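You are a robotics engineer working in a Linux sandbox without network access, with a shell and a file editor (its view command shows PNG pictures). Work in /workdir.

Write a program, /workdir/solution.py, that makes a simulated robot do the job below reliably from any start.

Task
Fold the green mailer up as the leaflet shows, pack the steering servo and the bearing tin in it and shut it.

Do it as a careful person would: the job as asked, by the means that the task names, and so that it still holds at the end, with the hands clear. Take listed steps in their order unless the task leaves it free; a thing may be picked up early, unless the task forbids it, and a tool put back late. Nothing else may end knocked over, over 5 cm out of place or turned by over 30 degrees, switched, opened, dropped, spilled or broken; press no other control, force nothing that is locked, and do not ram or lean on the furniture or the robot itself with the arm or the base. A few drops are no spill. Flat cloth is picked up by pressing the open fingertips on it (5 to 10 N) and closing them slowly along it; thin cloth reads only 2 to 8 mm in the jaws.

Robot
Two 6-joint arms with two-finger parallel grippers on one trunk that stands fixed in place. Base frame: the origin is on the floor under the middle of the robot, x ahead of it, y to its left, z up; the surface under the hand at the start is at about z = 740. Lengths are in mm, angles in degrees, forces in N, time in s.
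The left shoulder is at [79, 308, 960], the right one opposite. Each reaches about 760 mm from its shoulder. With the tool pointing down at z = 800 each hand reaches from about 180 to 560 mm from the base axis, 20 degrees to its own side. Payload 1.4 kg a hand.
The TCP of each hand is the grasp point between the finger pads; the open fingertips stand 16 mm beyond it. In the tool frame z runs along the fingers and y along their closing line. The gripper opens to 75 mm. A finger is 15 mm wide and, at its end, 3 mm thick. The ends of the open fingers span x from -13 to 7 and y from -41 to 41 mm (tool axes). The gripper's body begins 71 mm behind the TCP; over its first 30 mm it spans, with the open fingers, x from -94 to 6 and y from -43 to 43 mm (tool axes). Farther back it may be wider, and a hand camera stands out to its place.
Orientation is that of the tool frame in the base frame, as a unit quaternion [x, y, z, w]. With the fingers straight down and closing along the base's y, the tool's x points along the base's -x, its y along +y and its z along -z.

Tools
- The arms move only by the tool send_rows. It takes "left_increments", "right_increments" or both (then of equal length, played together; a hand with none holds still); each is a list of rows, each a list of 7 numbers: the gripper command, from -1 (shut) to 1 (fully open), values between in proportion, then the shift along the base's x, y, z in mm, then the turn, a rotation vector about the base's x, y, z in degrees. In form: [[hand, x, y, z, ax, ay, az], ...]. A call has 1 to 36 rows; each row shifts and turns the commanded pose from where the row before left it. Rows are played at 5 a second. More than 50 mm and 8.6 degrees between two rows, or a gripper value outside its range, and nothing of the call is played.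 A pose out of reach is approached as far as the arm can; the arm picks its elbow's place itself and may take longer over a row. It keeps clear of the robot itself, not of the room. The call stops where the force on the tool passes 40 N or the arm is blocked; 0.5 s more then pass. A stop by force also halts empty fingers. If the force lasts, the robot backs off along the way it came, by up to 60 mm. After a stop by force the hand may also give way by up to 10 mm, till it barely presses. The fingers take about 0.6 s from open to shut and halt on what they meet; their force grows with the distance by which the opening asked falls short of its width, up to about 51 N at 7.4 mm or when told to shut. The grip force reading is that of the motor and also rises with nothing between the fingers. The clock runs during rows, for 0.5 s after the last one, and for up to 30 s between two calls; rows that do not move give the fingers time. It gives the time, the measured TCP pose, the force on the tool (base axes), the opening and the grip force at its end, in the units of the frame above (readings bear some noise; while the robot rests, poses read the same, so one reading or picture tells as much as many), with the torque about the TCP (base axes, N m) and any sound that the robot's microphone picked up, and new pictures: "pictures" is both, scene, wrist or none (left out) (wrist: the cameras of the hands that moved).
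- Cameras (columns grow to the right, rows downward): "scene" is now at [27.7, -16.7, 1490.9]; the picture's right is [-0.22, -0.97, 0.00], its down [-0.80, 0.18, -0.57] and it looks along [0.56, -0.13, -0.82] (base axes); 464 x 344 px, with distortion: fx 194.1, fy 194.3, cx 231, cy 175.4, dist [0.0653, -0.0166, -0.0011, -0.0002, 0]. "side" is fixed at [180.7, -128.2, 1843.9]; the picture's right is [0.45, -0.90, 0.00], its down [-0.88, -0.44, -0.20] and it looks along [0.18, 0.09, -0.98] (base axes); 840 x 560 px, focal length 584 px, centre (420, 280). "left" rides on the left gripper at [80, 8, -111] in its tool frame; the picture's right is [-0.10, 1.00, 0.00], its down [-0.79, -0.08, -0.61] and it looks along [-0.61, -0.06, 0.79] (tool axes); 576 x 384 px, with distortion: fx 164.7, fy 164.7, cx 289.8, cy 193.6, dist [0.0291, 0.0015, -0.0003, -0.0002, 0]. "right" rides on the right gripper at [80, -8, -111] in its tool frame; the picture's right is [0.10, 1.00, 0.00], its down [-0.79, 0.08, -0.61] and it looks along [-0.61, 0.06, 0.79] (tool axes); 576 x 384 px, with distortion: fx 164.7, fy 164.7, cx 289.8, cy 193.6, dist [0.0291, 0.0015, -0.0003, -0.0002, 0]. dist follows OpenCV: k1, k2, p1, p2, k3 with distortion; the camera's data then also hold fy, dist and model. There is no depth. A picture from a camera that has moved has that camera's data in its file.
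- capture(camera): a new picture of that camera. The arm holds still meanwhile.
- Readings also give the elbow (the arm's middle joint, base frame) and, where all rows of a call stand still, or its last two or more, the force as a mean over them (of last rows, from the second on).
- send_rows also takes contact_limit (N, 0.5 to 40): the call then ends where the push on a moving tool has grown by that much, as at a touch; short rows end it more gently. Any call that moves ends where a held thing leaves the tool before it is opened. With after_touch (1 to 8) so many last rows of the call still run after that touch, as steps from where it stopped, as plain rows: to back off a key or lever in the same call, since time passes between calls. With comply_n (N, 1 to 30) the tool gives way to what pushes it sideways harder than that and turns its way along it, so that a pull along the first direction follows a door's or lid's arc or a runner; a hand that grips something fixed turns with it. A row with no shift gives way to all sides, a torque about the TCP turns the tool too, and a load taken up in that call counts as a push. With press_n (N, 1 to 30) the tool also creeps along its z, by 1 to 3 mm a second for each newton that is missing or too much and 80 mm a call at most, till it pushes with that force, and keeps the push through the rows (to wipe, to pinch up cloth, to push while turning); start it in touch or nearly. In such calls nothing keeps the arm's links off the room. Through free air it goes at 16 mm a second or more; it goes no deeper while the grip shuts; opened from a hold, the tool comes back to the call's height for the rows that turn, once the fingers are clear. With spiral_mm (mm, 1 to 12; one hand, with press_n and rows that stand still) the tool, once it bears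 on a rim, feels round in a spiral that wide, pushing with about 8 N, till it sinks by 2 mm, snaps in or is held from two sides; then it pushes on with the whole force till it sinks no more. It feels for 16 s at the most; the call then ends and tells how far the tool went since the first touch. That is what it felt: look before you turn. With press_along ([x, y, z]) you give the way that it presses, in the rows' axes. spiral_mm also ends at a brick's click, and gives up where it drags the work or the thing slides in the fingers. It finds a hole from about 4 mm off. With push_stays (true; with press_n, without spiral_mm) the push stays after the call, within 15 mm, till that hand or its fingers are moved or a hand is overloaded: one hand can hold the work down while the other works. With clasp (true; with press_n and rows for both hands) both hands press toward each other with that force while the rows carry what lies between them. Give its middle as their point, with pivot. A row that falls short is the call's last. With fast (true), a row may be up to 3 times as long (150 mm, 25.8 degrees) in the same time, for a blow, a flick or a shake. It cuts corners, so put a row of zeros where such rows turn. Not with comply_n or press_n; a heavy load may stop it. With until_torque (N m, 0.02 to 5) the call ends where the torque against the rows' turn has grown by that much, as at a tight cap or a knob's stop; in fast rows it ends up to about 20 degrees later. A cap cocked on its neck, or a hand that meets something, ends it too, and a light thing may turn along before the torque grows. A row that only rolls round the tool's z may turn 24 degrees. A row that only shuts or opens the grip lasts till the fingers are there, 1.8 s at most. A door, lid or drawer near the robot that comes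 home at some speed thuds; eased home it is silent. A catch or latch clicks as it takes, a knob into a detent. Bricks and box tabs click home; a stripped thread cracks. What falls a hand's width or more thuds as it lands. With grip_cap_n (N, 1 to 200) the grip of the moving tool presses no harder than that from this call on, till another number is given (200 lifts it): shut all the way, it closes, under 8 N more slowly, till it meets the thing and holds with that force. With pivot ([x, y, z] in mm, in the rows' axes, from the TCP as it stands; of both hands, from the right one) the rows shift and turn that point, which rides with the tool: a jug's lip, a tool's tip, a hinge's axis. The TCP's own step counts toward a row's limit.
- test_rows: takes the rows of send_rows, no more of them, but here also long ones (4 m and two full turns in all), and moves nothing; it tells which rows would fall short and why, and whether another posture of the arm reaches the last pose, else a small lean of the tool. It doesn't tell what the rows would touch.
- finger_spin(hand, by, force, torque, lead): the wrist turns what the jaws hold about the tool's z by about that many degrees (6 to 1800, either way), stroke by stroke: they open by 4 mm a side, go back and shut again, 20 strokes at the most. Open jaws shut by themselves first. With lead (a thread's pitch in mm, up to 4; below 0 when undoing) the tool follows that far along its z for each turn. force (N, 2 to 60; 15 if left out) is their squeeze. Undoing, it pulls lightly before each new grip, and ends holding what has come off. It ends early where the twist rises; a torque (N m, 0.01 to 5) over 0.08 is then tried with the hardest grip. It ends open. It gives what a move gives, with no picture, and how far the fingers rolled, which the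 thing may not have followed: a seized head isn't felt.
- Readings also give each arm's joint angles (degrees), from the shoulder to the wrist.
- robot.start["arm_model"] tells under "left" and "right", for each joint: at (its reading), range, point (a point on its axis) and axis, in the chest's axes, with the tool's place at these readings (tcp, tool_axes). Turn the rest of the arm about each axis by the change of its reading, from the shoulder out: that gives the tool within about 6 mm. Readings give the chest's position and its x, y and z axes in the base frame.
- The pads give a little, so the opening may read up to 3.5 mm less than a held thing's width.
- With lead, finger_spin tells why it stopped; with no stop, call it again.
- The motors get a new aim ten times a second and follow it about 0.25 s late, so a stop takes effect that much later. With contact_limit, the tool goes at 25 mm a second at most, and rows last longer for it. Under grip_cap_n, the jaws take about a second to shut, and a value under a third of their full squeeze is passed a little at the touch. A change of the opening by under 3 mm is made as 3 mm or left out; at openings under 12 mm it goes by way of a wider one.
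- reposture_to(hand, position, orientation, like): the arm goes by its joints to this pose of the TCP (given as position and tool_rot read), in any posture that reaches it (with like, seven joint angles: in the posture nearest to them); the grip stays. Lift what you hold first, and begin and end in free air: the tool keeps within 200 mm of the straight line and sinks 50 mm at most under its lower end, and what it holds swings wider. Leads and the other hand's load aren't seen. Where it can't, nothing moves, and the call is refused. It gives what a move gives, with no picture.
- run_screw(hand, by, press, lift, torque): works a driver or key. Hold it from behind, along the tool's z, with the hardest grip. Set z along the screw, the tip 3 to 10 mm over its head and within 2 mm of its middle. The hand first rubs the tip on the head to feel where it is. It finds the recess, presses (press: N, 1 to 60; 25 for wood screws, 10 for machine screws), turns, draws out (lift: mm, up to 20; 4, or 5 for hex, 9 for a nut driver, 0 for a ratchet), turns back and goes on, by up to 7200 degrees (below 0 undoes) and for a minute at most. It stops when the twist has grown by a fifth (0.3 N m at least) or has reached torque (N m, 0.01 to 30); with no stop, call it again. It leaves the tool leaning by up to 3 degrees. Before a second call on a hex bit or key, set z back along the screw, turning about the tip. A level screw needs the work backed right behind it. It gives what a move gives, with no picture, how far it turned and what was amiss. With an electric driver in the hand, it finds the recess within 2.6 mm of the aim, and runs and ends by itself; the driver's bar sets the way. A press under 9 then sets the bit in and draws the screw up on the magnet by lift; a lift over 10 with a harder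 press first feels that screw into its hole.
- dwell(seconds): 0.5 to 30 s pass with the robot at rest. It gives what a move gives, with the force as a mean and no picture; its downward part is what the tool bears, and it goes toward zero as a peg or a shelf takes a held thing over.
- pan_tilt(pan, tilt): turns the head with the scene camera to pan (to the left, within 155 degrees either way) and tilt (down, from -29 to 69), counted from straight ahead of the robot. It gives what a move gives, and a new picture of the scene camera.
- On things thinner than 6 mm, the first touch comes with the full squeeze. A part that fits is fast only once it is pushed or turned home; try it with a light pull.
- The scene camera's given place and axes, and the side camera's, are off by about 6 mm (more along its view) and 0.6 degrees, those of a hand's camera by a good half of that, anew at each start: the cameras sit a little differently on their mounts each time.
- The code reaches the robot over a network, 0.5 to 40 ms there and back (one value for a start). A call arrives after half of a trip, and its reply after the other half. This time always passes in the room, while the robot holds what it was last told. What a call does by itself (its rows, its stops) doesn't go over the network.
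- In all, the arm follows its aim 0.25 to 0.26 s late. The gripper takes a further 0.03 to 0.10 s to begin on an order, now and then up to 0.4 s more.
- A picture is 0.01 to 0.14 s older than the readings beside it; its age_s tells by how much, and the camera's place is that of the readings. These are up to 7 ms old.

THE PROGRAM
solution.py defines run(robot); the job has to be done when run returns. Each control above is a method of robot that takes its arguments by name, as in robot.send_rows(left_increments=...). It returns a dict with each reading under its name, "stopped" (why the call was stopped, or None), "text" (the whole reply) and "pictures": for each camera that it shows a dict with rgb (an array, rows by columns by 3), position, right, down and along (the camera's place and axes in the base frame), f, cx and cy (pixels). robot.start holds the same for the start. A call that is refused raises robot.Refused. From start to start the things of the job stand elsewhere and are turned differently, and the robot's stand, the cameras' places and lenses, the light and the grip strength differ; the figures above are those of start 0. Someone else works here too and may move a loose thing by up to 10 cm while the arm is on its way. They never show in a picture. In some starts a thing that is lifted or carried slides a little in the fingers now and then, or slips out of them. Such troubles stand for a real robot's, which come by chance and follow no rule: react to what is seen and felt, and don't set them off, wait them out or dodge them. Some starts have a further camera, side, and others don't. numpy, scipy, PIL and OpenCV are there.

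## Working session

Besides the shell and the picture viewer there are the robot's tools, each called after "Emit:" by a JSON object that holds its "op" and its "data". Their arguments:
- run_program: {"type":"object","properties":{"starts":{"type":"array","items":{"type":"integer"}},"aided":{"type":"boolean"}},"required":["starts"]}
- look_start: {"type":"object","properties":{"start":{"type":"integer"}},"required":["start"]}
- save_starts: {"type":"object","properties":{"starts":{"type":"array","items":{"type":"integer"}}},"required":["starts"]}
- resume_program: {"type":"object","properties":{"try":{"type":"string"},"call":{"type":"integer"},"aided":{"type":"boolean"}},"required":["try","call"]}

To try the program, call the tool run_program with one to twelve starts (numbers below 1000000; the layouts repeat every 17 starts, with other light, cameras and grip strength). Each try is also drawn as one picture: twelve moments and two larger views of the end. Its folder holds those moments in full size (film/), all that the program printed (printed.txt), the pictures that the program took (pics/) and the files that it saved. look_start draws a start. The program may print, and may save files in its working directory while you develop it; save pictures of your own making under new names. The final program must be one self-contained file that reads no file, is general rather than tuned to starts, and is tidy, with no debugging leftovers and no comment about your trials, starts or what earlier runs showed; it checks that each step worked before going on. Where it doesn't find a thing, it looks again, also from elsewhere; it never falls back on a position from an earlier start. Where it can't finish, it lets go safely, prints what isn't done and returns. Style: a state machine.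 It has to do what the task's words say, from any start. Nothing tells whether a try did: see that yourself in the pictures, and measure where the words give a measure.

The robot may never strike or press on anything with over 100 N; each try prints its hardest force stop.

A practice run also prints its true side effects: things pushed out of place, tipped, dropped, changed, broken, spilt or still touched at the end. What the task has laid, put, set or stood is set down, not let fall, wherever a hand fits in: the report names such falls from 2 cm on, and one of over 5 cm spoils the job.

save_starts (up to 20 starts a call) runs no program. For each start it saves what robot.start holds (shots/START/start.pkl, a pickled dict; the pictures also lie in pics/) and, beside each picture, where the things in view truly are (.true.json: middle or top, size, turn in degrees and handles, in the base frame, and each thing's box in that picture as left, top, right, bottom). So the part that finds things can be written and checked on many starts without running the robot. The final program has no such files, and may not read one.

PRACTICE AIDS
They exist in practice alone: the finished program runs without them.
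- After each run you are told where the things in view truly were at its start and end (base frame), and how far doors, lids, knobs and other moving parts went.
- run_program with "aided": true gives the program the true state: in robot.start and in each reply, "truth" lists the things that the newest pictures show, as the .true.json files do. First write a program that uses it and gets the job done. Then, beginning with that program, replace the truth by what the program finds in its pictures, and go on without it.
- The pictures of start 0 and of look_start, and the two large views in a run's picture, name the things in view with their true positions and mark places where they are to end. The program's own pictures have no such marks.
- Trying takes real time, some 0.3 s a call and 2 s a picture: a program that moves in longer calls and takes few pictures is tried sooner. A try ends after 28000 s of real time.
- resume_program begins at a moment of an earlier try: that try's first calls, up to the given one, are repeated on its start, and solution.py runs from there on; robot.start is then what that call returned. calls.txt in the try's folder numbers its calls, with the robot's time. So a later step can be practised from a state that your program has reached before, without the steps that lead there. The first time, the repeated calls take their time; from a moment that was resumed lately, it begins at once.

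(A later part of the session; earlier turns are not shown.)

```bash
cd /workdir && cat dev/steps.py
```

```text
def roles(job):
    "hand on the lid's side, hand on the front wall's side"
    return (job.left,job.right) if job.mailer.axes[1,1]>0 else (job.right,job.left)
def tilt(h,ahead,inward,bearing): return posture(h.side,np.tan(np.radians(ahead)),np.tan(np.radians(inward)),bearing)
def stick(h,lean,azimuth,roll=0):
    way=turn(EZ,h.side*azimuth)@vec(0,-h.side,0); z=way*np.sin(np.radians(lean))-EZ*np.cos(np.radians(lean))
    return turn(z,h.side*roll)@frame(z,np.cross(way,EZ)*h.side)
def lay_out(job,goal):
    L,R=job.left,job.right
    for k in range(7):
        m=job.mailer; dy=wrap(goal.yaw-m.yaw); d=goal.origin-m.origin
        if abs(dy)<5 and norm(d[:2])<15: break
        dy=np.clip(dy*1.25,-45,45); g=Mailer(m.origin+d*1.2*vec(1,1,0),m.yaw+dy,m.angles)
        spots={h:(m.origin+turn(EZ,-dy/2)@vec(0,h.side*100,3),posture(h.side,0,.45,75)) for h in(L,R)}
        drag(job,spots,g,12); rep(job,'drag'); cheat(job)
        if DRY: job.mailer=Mailer(m.origin+d*vec(1,1,0),m.yaw+dy/1.25)
def pinch_up(job,h,top=40,d=5,H=15,D=22,P=5):
    rig=job.rig; m=job.mailer; X=-35*np.sign(m.axes[0,0]); axis=-m.axes[:,0]
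    def pose(a,gap=0):
        A=m.to_world([X,-54+np.interp(a,[12,25],[d,2]),2.5]); B=on(job,'front',X,-113-gap,0,front=a); z=np.cross(axis,unit(B-A)); z*=-np.sign(z[2])
        return (A+B)/2,frame(z,X*m.axes[:,0]),(A-B)/2
    p,tool,la=pose(0,6); w=59+d+6
    goto(job,h,p+8*EZ,tool,w,high=40,back=20)
    rig.move({h:[Way(p,rows=2),Way(push=load(-7*EZ,.3*la)),Way(rows=1)]})
    p,tool,la=pose(0)
    rig.move({h:[Way(p,tool,w-12,rows=4),Way(rows=2),Way(push=load(-D*EZ,.8*la)+load(P*m.axes[:,1]),rows=4)]},grip_cap_n=5); w0=h.width
    ws=[Way(opening=45,rows=1),Way(rows=3)]
    for a in np.arange(2,top+1,4):
        p,tool,la=pose(a); f=np.interp(a,[0,17,25,35],[0,6,5,2.5]); n=turn(axis,a)@EZ
        ws.append(Way(p,tool,push=load(-(D+f)*EZ,la)+load(f*n+P*m.axes[:,1],-la),rows=1))
    rig.move({h:ws},grip_cap_n=H); rep(job,'pinched from %.1f'%w0,h)
    rig.move({h:[Way(opening=72,push=np.zeros(3),rows=4),Way(p+60*EZ)]},grip_cap_n=200); m.angles['front']=.5*(top-8); rep(job,'off',h)
def fold_front(job):
    rig=job.rig; A,B=roles(job); m=job.mailer; X=40*np.sign(m.axes[0,0])
    press_down(job,{A:(m.to_world([0,40,3]),tilt(A,10,35,30))},15)
    tool=tilt(B,0,40,0)
    goto(job,B,m.to_world([X,-125,6]),tool,0,high=100)
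    rig.move({B:[Way(m.to_world([X,-98,4]),rows=4),Way(rows=1)]}); rep(job,'under',B)
    for As in (np.arange(15,91,5),np.arange(95,149,4.1)):
        rig.move({B:arc(job,'front','front',X,-100,tool,As)+[Way(rows=2)]}); m.angles['front']=As[-1]; rep(job,'a%.0f'%As[-1],B)
    rig.wait(20); rep(job,'held',B)
    rig.move({B:arc(job,'front','front',X,-100,tool,np.arange(140,59,-8),gain=0)+[Way(m.to_world([X,-110,90]))]}); m.angles['front']=87; rep(job,'off',B)
    lift_off(job,A)
def grip_front(job,h,x,depth=18,ahead=0,cap=25):
    rig=job.rig; m=job.mailer; rot,_=m.placements()['front']
    along=m.axes[:,0]*np.sign(m.axes[:,0]@(m.origin-vec(79,308*h.side,0)))
    tool=frame(-EZ*np.cos(np.radians(ahead))+along*np.sin(np.radians(ahead)),-along)
    p=on(job,'front',x,-113+depth,1.5)
    goto(job,h,p-(depth+12)*tool[:,2],tool,40,back=25)
    rig.move({h:[Way(p,rows=4),Way(opening=0,rows=2),Way(rows=4)]},grip_cap_n=cap); rep(job,'grip',h)
    return p,tool
def crack_back(job,top=72):
    rig=job.rig; A,B=roles(job); m=job.mailer; sg=np.sign(m.axes[0,0])
    press_down(job,{A:(m.to_world([0,88,3]),stick(A,48,8))},18)
    p,t0=grip_front(job,B,-24*sg,depth=26,cap=200); P,axis=crease_of(m,'back')
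    def way(a,f):
        q=P+turn(-axis,a)@(p-P); return Way(q,turn(-axis,.42*a)@t0,push=f*unit(np.cross(-axis,q-P)),rows=1)
    rig.move({B:[way(a,np.interp(a,[0,16,28],[0,3.5,1.2])) for a in np.arange(2,41,2.5)]+[Way(rows=2)]}); rep(job,'lifted',B,A)
    rig.wait(5)
    rig.move({B:[way(a,0) for a in np.linspace(36,20,5)]+[Way(opening=30,rows=3)]}); q,t=B.aimed()
    tool=stick(A,55,25); hold=m.to_world([15*sg,22,3]); th=tilt(B,5,15,0)
    rig.move({B:[eased(B,q+45*EZ-15*m.axes[:,1],t)],A:[Way(push=np.zeros(3),rows=4),Way(m.to_world([0,110,70])),Way(m.to_world([-15*sg,285,70]),tool)]}); rep(job,'free',B)
    rig.move({B:[Way(hold+100*EZ,th,0),Way(hold+30*EZ),Way(hold,rows=6),Way(push=-15*EZ),Way(rows=1)],A:[Way(m.to_world([-15*sg,290,10]))]}); m.angles['back']=10; rep(job,'pressed',B,A)
    rig.settle([A]); rig.move({A:[Way(m.to_world([-15*sg,285,5])),Way(m.to_world([10*sg,238,5]),rows=5),Way(rows=1)]}); rep(job,'under',A)
    tl=lambda a: stick(A,np.interp(a,[25,70],[55,55]),np.interp(a,[25,70],[25,15]))
    rig.move({A:arc(job,'back','tuck',10*sg,232,tl,np.arange(9,top+1,3))+[Way(rows=2)]}); rep(job,'raised',A)
    rig.wait(10)
    rig.move({A:arc(job,'back','tuck',10*sg,232,tl,np.arange(top-5,26,-5),gain=0)+[Way(m.to_world([-15*sg,280,100]))]}); m.angles['back']=38; rep(job,'off',A)
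    lift_off(job,B,height=100); job.park(B)
def turn_box(job,h,goal,x):
    rig=job.rig; m=job.mailer
    p,t=grip_front(job,h,x,ahead=8); own=m.to_own(p); n=int(max(abs(wrap(goal.yaw-m.yaw))/4,norm(goal.origin-m.origin)/12))+2
    ws=[]
    for s in np.linspace(0,1,n)[1:]:
        k=Mailer(m.origin+s*(goal.origin-m.origin)*vec(1,1,0),m.yaw+s*wrap(goal.yaw-m.yaw),m.angles); ws.append(expect(Way(k.to_world(own),k.axes@m.axes.T@t,rows=1),k))
    rig.move({h:ws+[Way(rows=2)]}); job.mailer=k; rep(job,'turned',h)
    q,t=h.aimed(); rig.move({h:[Way(opening=25,rows=3),Way(q-45*t[:,2])]},grip_cap_n=200)
def fold_back(job,A,B,top=150):
    rig=job.rig; m=job.mailer; a0=m.angles['back']
    press_down(job,{B:(m.to_world([-B.side*112,-25,3]),stick(B,50,5))},21)
    def ways(As,gain=1,gap=0):
        ws=[]
        for a in As:
            w=arc(job,'back','lid',-A.side*np.interp(a,[65,100],[100,50]),172,stick(A,60,np.interp(a,[40,90],[5,-3]),np.interp(a,[80,140],[-10,-45])),[a],gain,gap)[0]
            down=-m.copy(back=a).placements()['back'][0][:,1]
            ws.append(expect(w._replace(push=w.push+.5*norm(w.push)*down),m.copy(back=a)))
        return ws
    ws=ways([a0-10],0,4)
    rig.move({A:[Way(vec(330,300*A.side,880),ws[0].tool,0),Way(ws[0].tip+vec(0,60*A.side,15)),Way(ws[0].tip,rows=4)]}); rep(job,'under',A)
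    for As in (np.arange(a0-6,71,4),np.linspace(74,110,10),np.linspace(114,top,10)):
        rig.move({A:ways(As)+[Way(rows=2)]}); m.angles['back']=As[-1]; rep(job,'a%.0f'%As[-1],A)
    rig.wait(20); rep(job,'held',A)
    ws=ways(np.arange(top-6,69,-6),0)
    rig.move({A:ws+[Way(ws[-1].tip+vec(0,70*A.side,10))]}); m.angles['back']=85; rep(job,'off',A)
    lift_off(job,B,height=50)
def slant(job,h,out,back,roll):
    z=unit([h.side*np.tan(np.radians(out)),np.tan(np.radians(back)),-1]); x=turn(EZ,-h.side*roll)@-EY
    return job.mailer.axes@frame(z,x-(x@z)/(1-z[2])*(z-EZ))
def sd(h): return 'L' if h.side>0 else 'R'
def hold_base(job,B,force=15,x=20):
    press_down(job,{B:(job.mailer.to_world([-B.side*x,10,3]),slant(job,B,35,12,88))},force)
def fold_ear(job,A,wall,top=138):
    rig=job.rig; m=job.mailer; name=wall+'_ear'+sd(A); s=-A.side; e=1 if wall=='back' else -1
    tl=lambda a: slant(job,A,np.interp(a,[30,90],[28,36]),np.interp(a,[20,90,135],[-20,5,17] if e>0 else [22,0,-12]),-78)
    ways=lambda As,gain=1,gap=0: arc(job,name,name,s*125,e*72,tl,As,gain,gap)
    w=ways([0],0,9)[0]
    return ways,w,name
def ears(job,A,B,top=138):
    rig=job.rig; m=job.mailer; s=-A.side
    hold_base(job,B)
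    for wall,e in(('back',1),('front',-1)):
        ways,w,name=fold_ear(job,A,wall)
        out=m.axes[:,0]*s*45
        if wall=='back': goto(job,A,w.tip+out,w.tool,0,high=60,back=10)
        else: rig.move({A:[Way(w.tip+out+10*EZ,w.tool),Way(w.tip+out)]})
        rig.move({A:[Way(w.tip,rows=4),Way(rows=1)]}); rep(job,'at',A)
        for As in(np.arange(0,91,6),np.linspace(96,top,8)):
            rig.move({A:ways(As)+[Way(rows=2)]}); m.angles[name]=As[-1]; rep(job,name+'%.0f'%As[-1],A)
        rig.wait(12)
        ws=ways(np.arange(top-8,59,-10),0)
        rig.move({A:ws+[Way(ws[-1].tip+out*1.3+10*EZ)]}); m.angles[name]=78; rep(job,'off',A)
    back_off(job,B,120)
def crack_side(job,A,B,top=47):
    rig=job.rig; m=job.mailer; s=-A.side; name='outer'+sd(A)
    press_down(job,{A:(m.to_world([s*128,-10,3]),slant(job,A,46,35,-15))},19)
    t0=slant(job,B,30,5,90); p=on(job,'front',-s*42,-113+20,1.5,front=86); P,axis=crease_of(m,name)
    goto(job,B,p-36*t0[:,2],t0,40,back=25)
    rig.move({B:[Way(p,rows=4),Way(opening=0,rows=2),Way(rows=4)]}); rep(job,'grip',B)
    def way(a,f):
        q=P+turn(-axis,a)@(p-P); return expect(Way(q,turn(-axis,.8*a)@t0,push=f*unit(np.cross(-axis,q-P)),rows=1),Tipped(m,name,a))
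    rig.move({B:[way(a,np.interp(a,[0,16,28],[0,2.5,1])) for a in np.arange(2,top+1,2.5)]+[Way(rows=2)]}); rep(job,'lifted',B,A)
    rig.wait(10)
    rig.move({B:[way(a,0) for a in np.linspace(top-4,20,5)]})
    rig.move({A:[Way(push=np.zeros(3),rows=4),Way(m.to_world([s*160,-25,45]),rows=3),Way(m.to_world([s*240,-25,110]))]})
    rig.move({B:[way(a,0) for a in np.linspace(16,0,5)]+[Way(p+5*m.axes[:,1],rows=2),Way(opening=30,rows=3)]}); q,t=B.aimed()
    rig.move({B:[Way(q-45*t[:,2])]}); m.angles[name]=14; rep(job,'free',B,A)
def right_back(job,A):
    rig=job.rig; m=job.mailer; s=-A.side; tool=slant(job,A,55,-5,-10); name='wing'+sd(A); a0=m.angles['back']
    ways=lambda As,gain=1,gap=0: arc(job,'back',name,s*103,168,tool,As,gain,gap)
    w=ways([min(a0,72)-4],0,3)[0]; out=s*m.axes[:,0]*55
    rig.move({A:[Way(w.tip+out+vec(-40,0,30),tool,0),Way(w.tip+out),Way(w.tip,rows=4)]+ways(np.arange(72,101,4),.3)+[Way(rows=2)]}); rep(job,'pushed',A)
    ws=ways(np.arange(96,71,-4),0); rig.move({A:ws+[Way(ws[-1].tip+out)]}); m.angles['back']=84; rep(job,'off',A)
def roll_side(job,A,B,first=False):
    rig=job.rig; m=job.mailer; s=-A.side; o,t,i=[k+sd(A) for k in('outer','top','inner')]; out=s*m.axes[:,0]
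    hold_base(job,B,10,30)
    if first: right_back(job,A)
    def way(a,gain=1):
        k=m.copy(**{o:min(a,91),t:np.clip(a-91,0,90),i:max(a-181,0)}); rot,shift=k.placements()[i]; n=rot[:,2]; c=rot@vec(s*197,-8,0)+shift
        tool=slant(job,A,np.interp(a,[30,90,165,200,240],[50,42,38,15,0]),np.interp(a,[25,70],[8,30]),np.interp(a,[90,200],[-10,0]))
        y=tool[:,1]*np.sign(tool[:,1]@out); pad=c-n*(6*abs(tool[:,0]@n)+max(0,-3*y@n)); pad[2]=max(pad[2]-np.interp(a,[215,240,255],[0,4,0]),TABLE+6+stand_off(tool,EZ))
        wide=np.interp(a,[45,95],[0,72]); room=(92.2+np.interp(a,[180,215,245,270],[14,8,6,0])-s*m.to_own(pad)[0])/(y@out)
        w=wide if a<150 else np.clip(room,0,72)
        f=np.interp(a,[10,90,112,125,180,200,215,240],[.3,1,3.5,1.8,2.5,4,2.5,0])
        return expect(Way(pad+y*w/2,tool,w,push=gain*f*n*(1 if a<181 else EZ),rows=1),k)
    a0=m.angles[o]; w=way(a0-7)
    goto(job,A,w.tip+45*out,w.tool,0,high=70,back=10); rig.move({A:[Way(w.tip,rows=5),Way(rows=1)]}); rep(job,'under',A)
    for As in(np.linspace(a0-3,90,22),np.linspace(95,135,9),np.linspace(140,165,6),np.linspace(169,200,9),np.linspace(206,240,7),np.linspace(246,270,5)):
        ws=[way(a) for a in As]; rig.move({A:ws+[Way(rows=2)]}); m.angles.update(EXPECT[id(ws[-1])][1].angles); rep(job,'a%.0f'%As[-1],A)
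        if As[-1]==165: back_off(job,B,170)
    rig.move({A:[Way(opening=0,rows=3),Way(rows=3)]}); rep(job,'pinched',A)
    q,tool=A.aimed(); rig.move({A:[Way(q,opening=20,rows=2),Way(q-18*out,opening=70,rows=4)]}); rep(job,'opened',A)
    rig.move({A:[Way(q-18*out+75*EZ-15*m.axes[:,1])]}); rep(job,'off',A)
def back_off(job,h,by):
    p,t=h.aimed(); job.rig.move({h:[Way(push=np.zeros(3),rows=3),Way(p+6*EZ,rows=1),Way(p+6*EZ-by*t[:,2])]})
class Tipped(Mailer):
    def __init__(s,m,name,a): Mailer.__init__(s,m.origin,m.yaw,{**m.angles,name:a}); s.name=name
    def placements(s):
        p=Mailer.placements(s); R0,t0=Mailer(s.origin,s.yaw).placements()[s.name]; R1,t1=p[s.name]; D=R0@R1.T; d=t0-D@t1
        return {k:(D@R,D@t+d) for k,(R,t) in p.items()}
def side_wall(job,A,B,top=47):
    rig=job.rig; m=job.mailer; s=-A.side; o,t,i=[k+sd(A) for k in('outer','top','inner')]; out=s*m.axes[:,0]
    press_down(job,{A:(m.to_world([s*128,-10,3]),slant(job,A,50,36,-27))},12)
    t0=slant(job,B,30,6,90); p=on(job,'front',-s*47,-113+20,1.5); P,axis=crease_of(m,o)
    goto(job,B,p-36*t0[:,2],t0,40,back=25)
    q=on(job,'front',-s*47,-113+20,1.5,front=88)
    rig.move({B:[Way(p,rows=4),Way(q,opening=0,rows=3),Way(rows=3)]}); m.angles['front']=88; p=q; rep(job,'grip',B)
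    def way(a,f):
        q=P+turn(-axis,a)@(p-P); return expect(Way(q,turn(-axis,.8*a)@t0,push=f*unit(np.cross(-axis,q-P)),rows=1),Tipped(m,o,a))
    rig.move({B:[way(a,np.interp(a,[0,16,28],[0,3,2])) for a in np.arange(2,top+1,2.5)]+[Way(rows=2)]}); rep(job,'lifted',B,A)
    rig.wait(6)
    rig.move({B:[way(a,0) for a in np.linspace(top-4,24,5)]})
    rig.move({A:[Way(push=np.zeros(3),rows=4),Way(m.to_world([s*130,-14,28]),rows=3),Way(rows=1),Way(m.to_world([s*165,-30,60]),rows=3),Way(m.to_world([s*220,-10,110]))]})
    rig.move({B:[way(a,0) for a in np.linspace(20,0,6)]+[Way(push=-8*EZ),Way(rows=1)]}); m.angles[o]=14; rep(job,'down',B); assert DRY or rig.robot.truth['green mailer']['tilt']<5
    if not DRY:
        cheat(job); m=job.mailer; out=s*m.axes[:,0]
    tool=slant(job,A,55,-5,-10); name='wing'+sd(A)
    ways=lambda As,gain=1,gap=0: arc(job,'back',name,s*103,168,tool,As,gain,gap)
    w=ways([min(m.angles['back'],76)-6],0,3)[0]
    if m.angles['back']<82:
        rig.move({A:[Way(w.tip+60*out,tool,0),Way(w.tip,rows=4)]+ways(np.arange(72,93,4),.3)+[Way(rows=2)]}); rep(job,'pushed',A)
        ws=ways(np.arange(88,75,-4),0); rig.move({A:ws+[Way(ws[-1].tip+70*out)]}); m.angles['back']=86; rep(job,'off',A)
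    def way(a,gain=1):
        k=m.copy(**{o:min(a,91),t:np.clip(a-91,0,90),i:max(a-181,0)}); rot,shift=k.placements()[i]; n=rot[:,2]; c=rot@vec(s*197,-8,0)+shift
        tool=slant(job,A,np.interp(a,[30,90,165,200,240],[50,42,35,15,0]),np.interp(a,[25,70],[8,30]),np.interp(a,[90,200],[-10,0]))
        y=tool[:,1]*np.sign(tool[:,1]@out); pad=c-n*(6*abs(tool[:,0]@n)+max(0,-3*y@n)); pad[2]=max(pad[2]-np.interp(a,[215,240,255],[0,4,0]),TABLE+6+stand_off(tool,EZ))
        wide=np.interp(a,[45,95],[0,72]); room=(92.2+np.interp(a,[180,215,245,270],[14,8,6,0])-s*m.to_own(pad)[0])/(y@out)
        w=wide if a<150 else np.clip(room,0,72)
        f=np.interp(a,[10,90,112,125,180,200,215,240],[.3,1,3.5,1.8,2.5,4,2.5,0])
        return expect(Way(pad+y*w/2,tool,w,push=gain*f*n*(1 if a<181 else EZ),rows=1),k)
    a0=m.angles[o]; w=way(a0-7)
    rig.move({A:[Way(w.tip+50*out+70*EZ,w.tool),Way(w.tip+45*out+4*EZ),Way(w.tip+38*out,rows=2)]}); rig.move({A:[Way(w.tip,rows=5),Way(rows=1)]}); rep(job,'under',A)
    for As in(np.linspace(a0-3,90,22),np.linspace(95,165,15),np.linspace(169,200,9),np.linspace(206,245,8)):
        ws=[way(a) for a in As]; soft(job,{A:ws+[Way(rows=2)]}); m.angles.update(EXPECT[id(ws[-1])][1].angles); rep(job,'a%.0f'%As[-1],A)
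def locked(job,A):
    t=job.rig.robot.true_mailer().angles if not DRY else {}; return DRY or (t['top'+sd(A)]>80 and t['inner'+sd(A)]>80)
def click(job,A,B):
    rig=job.rig; m=job.mailer; s=-A.side; out=s*m.axes[:,0]; tool=slant(job,A,0,30,0)
    def at(w,z): return Way(m.to_world([s*(92.2-w/2),-8,z]),tool,w,push=np.zeros(3),rows=2)
    soft(job,{A:[at(28,22),at(20,18),at(10,18)._replace(opening=0),Way(rows=2)]},grip_cap_n=200)
    soft(job,{A:[at(10,18)._replace(opening=0),Way(rows=3)]}); rep(job,'shut',A)
    for i,cap in enumerate((10,6,4,2.5,1.5)):
        soft(job,{A:[at(10,17-i)._replace(opening=0,push=-cap*EZ,rows=2),Way(rows=3)]},grip_cap_n=cap)
        if DRY or 'heard' in rig.robot.log[-1]['r']: break
    else: raise Trouble('no click')
    rep(job,'cap%.1f'%cap,A)
    soft(job,{A:[at(10,22)._replace(opening=0)]})
    soft(job,{A:[at(10,24)._replace(opening=35),Way(rows=2)]}); q,t=A.aimed()
    rig.move({A:[Way(q+62*EZ-15*m.axes[:,1]),Way(q+110*out+80*EZ-15*m.axes[:,1],slant(job,A,15,15,0))]},grip_cap_n=200); rep(job,'off',A)
    q,t=B.aimed(); rig.move({B:[Way(push=np.zeros(3),rows=2),Way(opening=25,rows=3),Way(q-45*t[:,2])]})
def soft(job,paths,**o):
    try: job.rig.move(paths,**o)
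    except Trouble as e:
        print('  soft',str(e)[:70])
        if 'left the tool' not in str(e): raise
        job.rig.move({h:[Way(rows=1)] for h in paths})
def corner(k,name,x,y,tool,gap,widest=60,force=0):
    "one finger on the flap's outer face, the other behind the lid"
    pl=k.placements(); rot,shift=pl[name]; n=rot[:,2]; c=rot@vec(x,y,0)+shift; lr,ls=pl['lid']; ln=lr[:,2]
    yb=-tool[:,1]*np.sign(tool[:,1]@ln); pad=c-n*(6*abs(tool[:,0]@n)+max(0,-3*yb@n))
    w=min(widest,((pad-ls)@ln+gap+6*abs(tool[:,0]@ln))/-(yb@ln))
    return expect(Way(pad+yb*w/2,tool,w,push=force*n,rows=1),k)
def fold_wing(job,A,B,top=151):
    rig=job.rig; m=job.mailer; s=-A.side; name='wing'+sd(A); out=s*m.axes[:,0]
    press_down(job,{B:(m.to_world([0,-8,3]),slant(job,B,30,10,90))},15)
    def way(a,gain=1):
        return corner(m.copy(**{name:a}),name,s*115,174,slant(job,A,58,0,90),np.interp(a,[0,85,110,130],[45,20,10,0]),force=gain*np.interp(a,[0,15,30,110,130],[0,4,2,3,0]))
    w=way(-14,0)
    rig.move({A:[Way(w.tip+70*out+vec(-60,0,30),w.tool,w.opening),Way(w.tip+50*out),Way(w.tip,rows=4),Way(rows=1)]}); rep(job,'at',A)
    for As in(np.arange(-8,41,4),np.arange(46,107,6),np.linspace(111,top,9)):
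        soft(job,{A:[way(a) for a in As]+[Way(rows=2)]}); m.angles[name]=As[-1]; rep(job,name+'%.0f'%As[-1],A)
    rig.wait(15)
    ws=[way(a,0) for a in np.arange(top-8,69,-12)]
    soft(job,{A:ws+[Way(ws[-1].tip+70*out+10*EZ)]}); m.angles[name]=90; rep(job,'off',A)
    p,t=B.aimed(); rig.move({B:[Way(push=np.zeros(3),rows=3),Way(p+vec(-25,0,75)),Way(p+vec(-70,150*B.side,110))]})
LEAN=53;LAG=9
def twist_tuck(job,A,B,twist=78,top=128):
    rig=job.rig; m=job.mailer; s=-A.side; out=s*m.axes[:,0]; X=m.axes[:,0]; t0=slant(job,A,LEAN,0,90); b0=m.angles['lid']
    tb=slant(job,B,27,0,90); pb=on(job,'front',-s*53,-113+20,1.5)
    goto(job,B,pb-36*tb[:,2],tb,25,back=25); rig.move({B:[Way(pb,rows=4),Way(opening=0,rows=2),Way(push=-5*EZ),Way(rows=2)]}); rep(job,'hold',B)
    def held(lid,phi,push=0,back=0):
        k=m.copy(lid=lid,tuck=phi); rot,shift=k.placements()['tuck']
        return expect(Way(rot@vec(s*48,250,1.5)+shift,turn(X,k.angles['back']-90+lid+phi)@t0,push=back*m.axes[:,1]-push*EZ,rows=1),k)
    w=held(b0,m.angles['tuck'])
    rig.move({A:[Way(w.tip+80*out+vec(-40,0,35),w.tool,40),Way(w.tip-40*w.tool[:,2]),Way(w.tip,rows=4),Way(opening=0,rows=2),Way(rows=3)]}); rep(job,'grip',A)
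    soft(job,{A:[held(b0+np.interp(a,[0,15,40,80],[0,2,-2,-8]),a,np.interp(a,[0,8],[0,3]),np.interp(a,[0,15,80],[0,1.5,3])) for a in np.arange(4,twist+1,4)]+[Way(rows=2)]}); rep(job,'twisted',A)
    rig.wait(6)
    ws=[held(b0,a) for a in np.linspace(twist-14,42,4)]; w=ws[-1]
    soft(job,{A:ws+[Way(opening=25,rows=2),Way(w.tip-55*w.tool[:,2])]}); m.angles["tuck"]=38; rep(job,'off',A)
    q,t=B.aimed(); rig.move({B:[Way(push=np.zeros(3),rows=2),Way(opening=16,rows=3),Way(q-35*t[:,2]),Way(q-35*t[:,2]-130*out+10*EZ)]})
def fork_tuck(job,A,fold=122):
    rig=job.rig; m=job.mailer; s=-A.side; X=m.axes[:,0]; t0=slant(job,A,LEAN,0,90); b0=m.angles['lid']; a0=m.angles['tuck']
    def way(lid,a,force=0,slack=1.5):
        k=m.copy(lid=lid,tuck=a); rot,shift=k.placements()['tuck']; n=rot[:,2]; lag=np.interp(a,[40,90,122],[62,66,80])
        tool=turn(X,k.angles['back']-90+lid+a-lag)@t0; ahead=tool[:,1]*np.sign(tool[:,1]@rot[:,1]); w=23*np.sin(np.radians(lag))+3*np.cos(np.radians(lag))+slack
        return expect(Way(rot@vec(s*42,247.5,0)+shift-n*6*abs(tool[:,0]@n)+ahead*w/2,tool,w,push=force*unit(np.interp(a,[80,115],[.15,.3])*m.axes[:,1]-EZ),rows=1),k)
    w=way(b0,a0,0,9); up=unit(np.cross(X,w.tool[:,1])); up*=np.sign(up[2])
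    rig.move({A:[Way(w.tip+35*up,w.tool,w.opening),Way(w.tip+8*up,rows=4),Way(rows=1)]}); rig.settle([A]); rep(job,'at',A)
    for As in(np.linspace(a0,74,9),(78,82,86),(90,94,98),(102,106),(110,114),(118,122)):
        soft(job,{A:[way(b0+np.interp(a,[a0,a0+8,100],[2,6,5]),a,np.interp(a,[a0,a0+10,74,100,fold],[1,2.5,3.4,3.8,4.6])) for a in As]+[Way(rows=2)]}); m.angles.update(tuck=As[-1],lid=b0+5); rep(job,'tuck%.0f'%As[-1],A); assert DRY or rig.robot.true_mailer().angles['tuck']>As[-1]-25
def shut(job,A,B,fold=122,down=68):
    rig=job.rig; m=job.mailer; s=-A.side; out=s*m.axes[:,0]; X=m.axes[:,0]; t0=slant(job,A,LEAN,0,90); b0=m.angles['lid']
    def way(lid,a,dn=0,ahead=0):
        k=m.copy(lid=lid,tuck=a); w=corner(k,'tuck',s*45,253,turn(X,lid-22-LAG*lid/68)@t0,0)
        return expect(w._replace(push=ahead*k.placements()['lid'][0][:,2]-dn*EZ),k)
    w=way(b0,fold); up=unit(np.cross(X,w.tool[:,1])); up*=np.sign(up[2])
    rig.move({A:[Way(w.tip+70*out+45*up,w.tool,w.opening+24),Way(w.tip+10*out+36*up),Way(w.tip,rows=4),Way(rows=1)]}); rig.settle([A])
    soft(job,{A:[Way(opening=w.opening,rows=4),Way(push=-3*EZ,rows=2)]}); rep(job,'V',A)
    p,t=B.aimed(); n=m.placements()['tuck'][0][:,2]
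    rig.move({B:[Way(push=np.zeros(3),rows=2),Way(p-18*n,rows=3),Way(p-40*n-110*out,turn(X,-30)@t)]}); rep(job,'handed',A)
    for Bs in(np.linspace(b0+6,30,8),np.linspace(34,54,6),np.linspace(57,down,4)):
        soft(job,{A:[way(b,fold,np.interp(b,[0,18,35,55],[6,6,3,2]),np.interp(b,[3,15,25],[0,1,0])) for b in Bs]+[Way(rows=2)]}); m.angles['lid']=Bs[-1]; rep(job,'lid%.0f'%Bs[-1],A); assert DRY or abs(rig.robot.truth['green mailer']['yaw']-m.yaw)<8
    tb=slant(job,B,50,0,90); ws=arc(job,'lid','lid',-s*35,180,tb,[down-8,down-4,down])
    rig.move({B:[Way(ws[0].tip-60*out+50*EZ,tb,0),Way(ws[0].tip,rows=4)]+ws+[Way(rows=1)]}); rep(job,'on',B)
    p,t=A.aimed(); soft(job,{A:[Way(opening=A.opening+12,push=np.zeros(3),rows=3),Way(p+45*out-10*t[:,2],opening=A.opening+16,rows=5),Way(p+110*out-10*t[:,2]+20*EZ,turn(X,-15)@t)]}); m.angles['tuck']=100; rep(job,'out',A)
    rig.move({B:arc(job,'lid','lid',-s*35,180,tb,np.arange(down+2,91,3),gain=2)+[Way(push=-10*EZ),Way(rows=2)]}); m.angles['lid']=90; rep(job,'pressed',B)
    rig.wait(15); lift_off(job,B); rep(job,'shut',B)
def pack(job,h,name,width,x0,lean=35):
    rig=job.rig; m=job.mailer; s=-h.side
    t=rig.robot.truth[name] if not DRY else dict(centre=[440,330*h.side,750],yaw=-169)
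    c=vec(*t['centre'][:2],TABLE+6)+vec(-7,4,0)
    us=[turn(EZ,t['yaw']+k)@EX for k in((0,180) if 'servo' in name else range(0,360,15))]
    opts=[(c+2*u,frame(u*np.sin(np.radians(lean))-EZ*np.cos(np.radians(lean)),-u)) for u in us]
    good=[(u[0],p,tool) for u,(p,tool) in zip(us,opts) if h.reaches([Way(p,tool),Way(p+80*EZ,tool)],8)]
    _,p,tool=max(good,key=lambda g:g[0])
    rig.move({h:[Way(p+90*EZ,tool,70),Way(p+28*EZ),Way(rows=1)]}); rig.settle([h])
    rig.move({h:[Way(p,rows=4),Way(rows=1),Way(opening=0,rows=2),Way(rows=5)]},grip_cap_n=20); rep(job,'got',h)
    tp=slant(job,h,-4,lean,0); tt=slant(job,h,0,lean-8,0); q=m.to_world([x0,4,9])
    rig.move({h:[Way(p+82*EZ),Way(m.to_world([s*170,-25,84]),tt),Way(m.to_world([x0,-25,84])),Way(q+70*EZ,tp),Way(q+15*EZ),Way(rows=1)]}); rig.settle([h]); rep(job,'over',h)
    rig.move({h:[Way(q,rows=4),Way(push=-4*EZ),Way(rows=1)]}); rep(job,'down',h)
    soft(job,{h:[Way(opening=width+8,push=np.zeros(3),rows=2),Way(rows=2)]}); rig.move({h:[Way(q+30*EZ),Way(q+70*EZ),Way(m.to_world([x0,-25,84]),tt),Way(m.to_world([s*170,-25,84]))]},grip_cap_n=200); rep(job,'off',h)
    if not DRY: t=rig.robot.truth[name]; print(name,m.to_own(t['centre']),t['yaw'],t.get('tilt'))
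```

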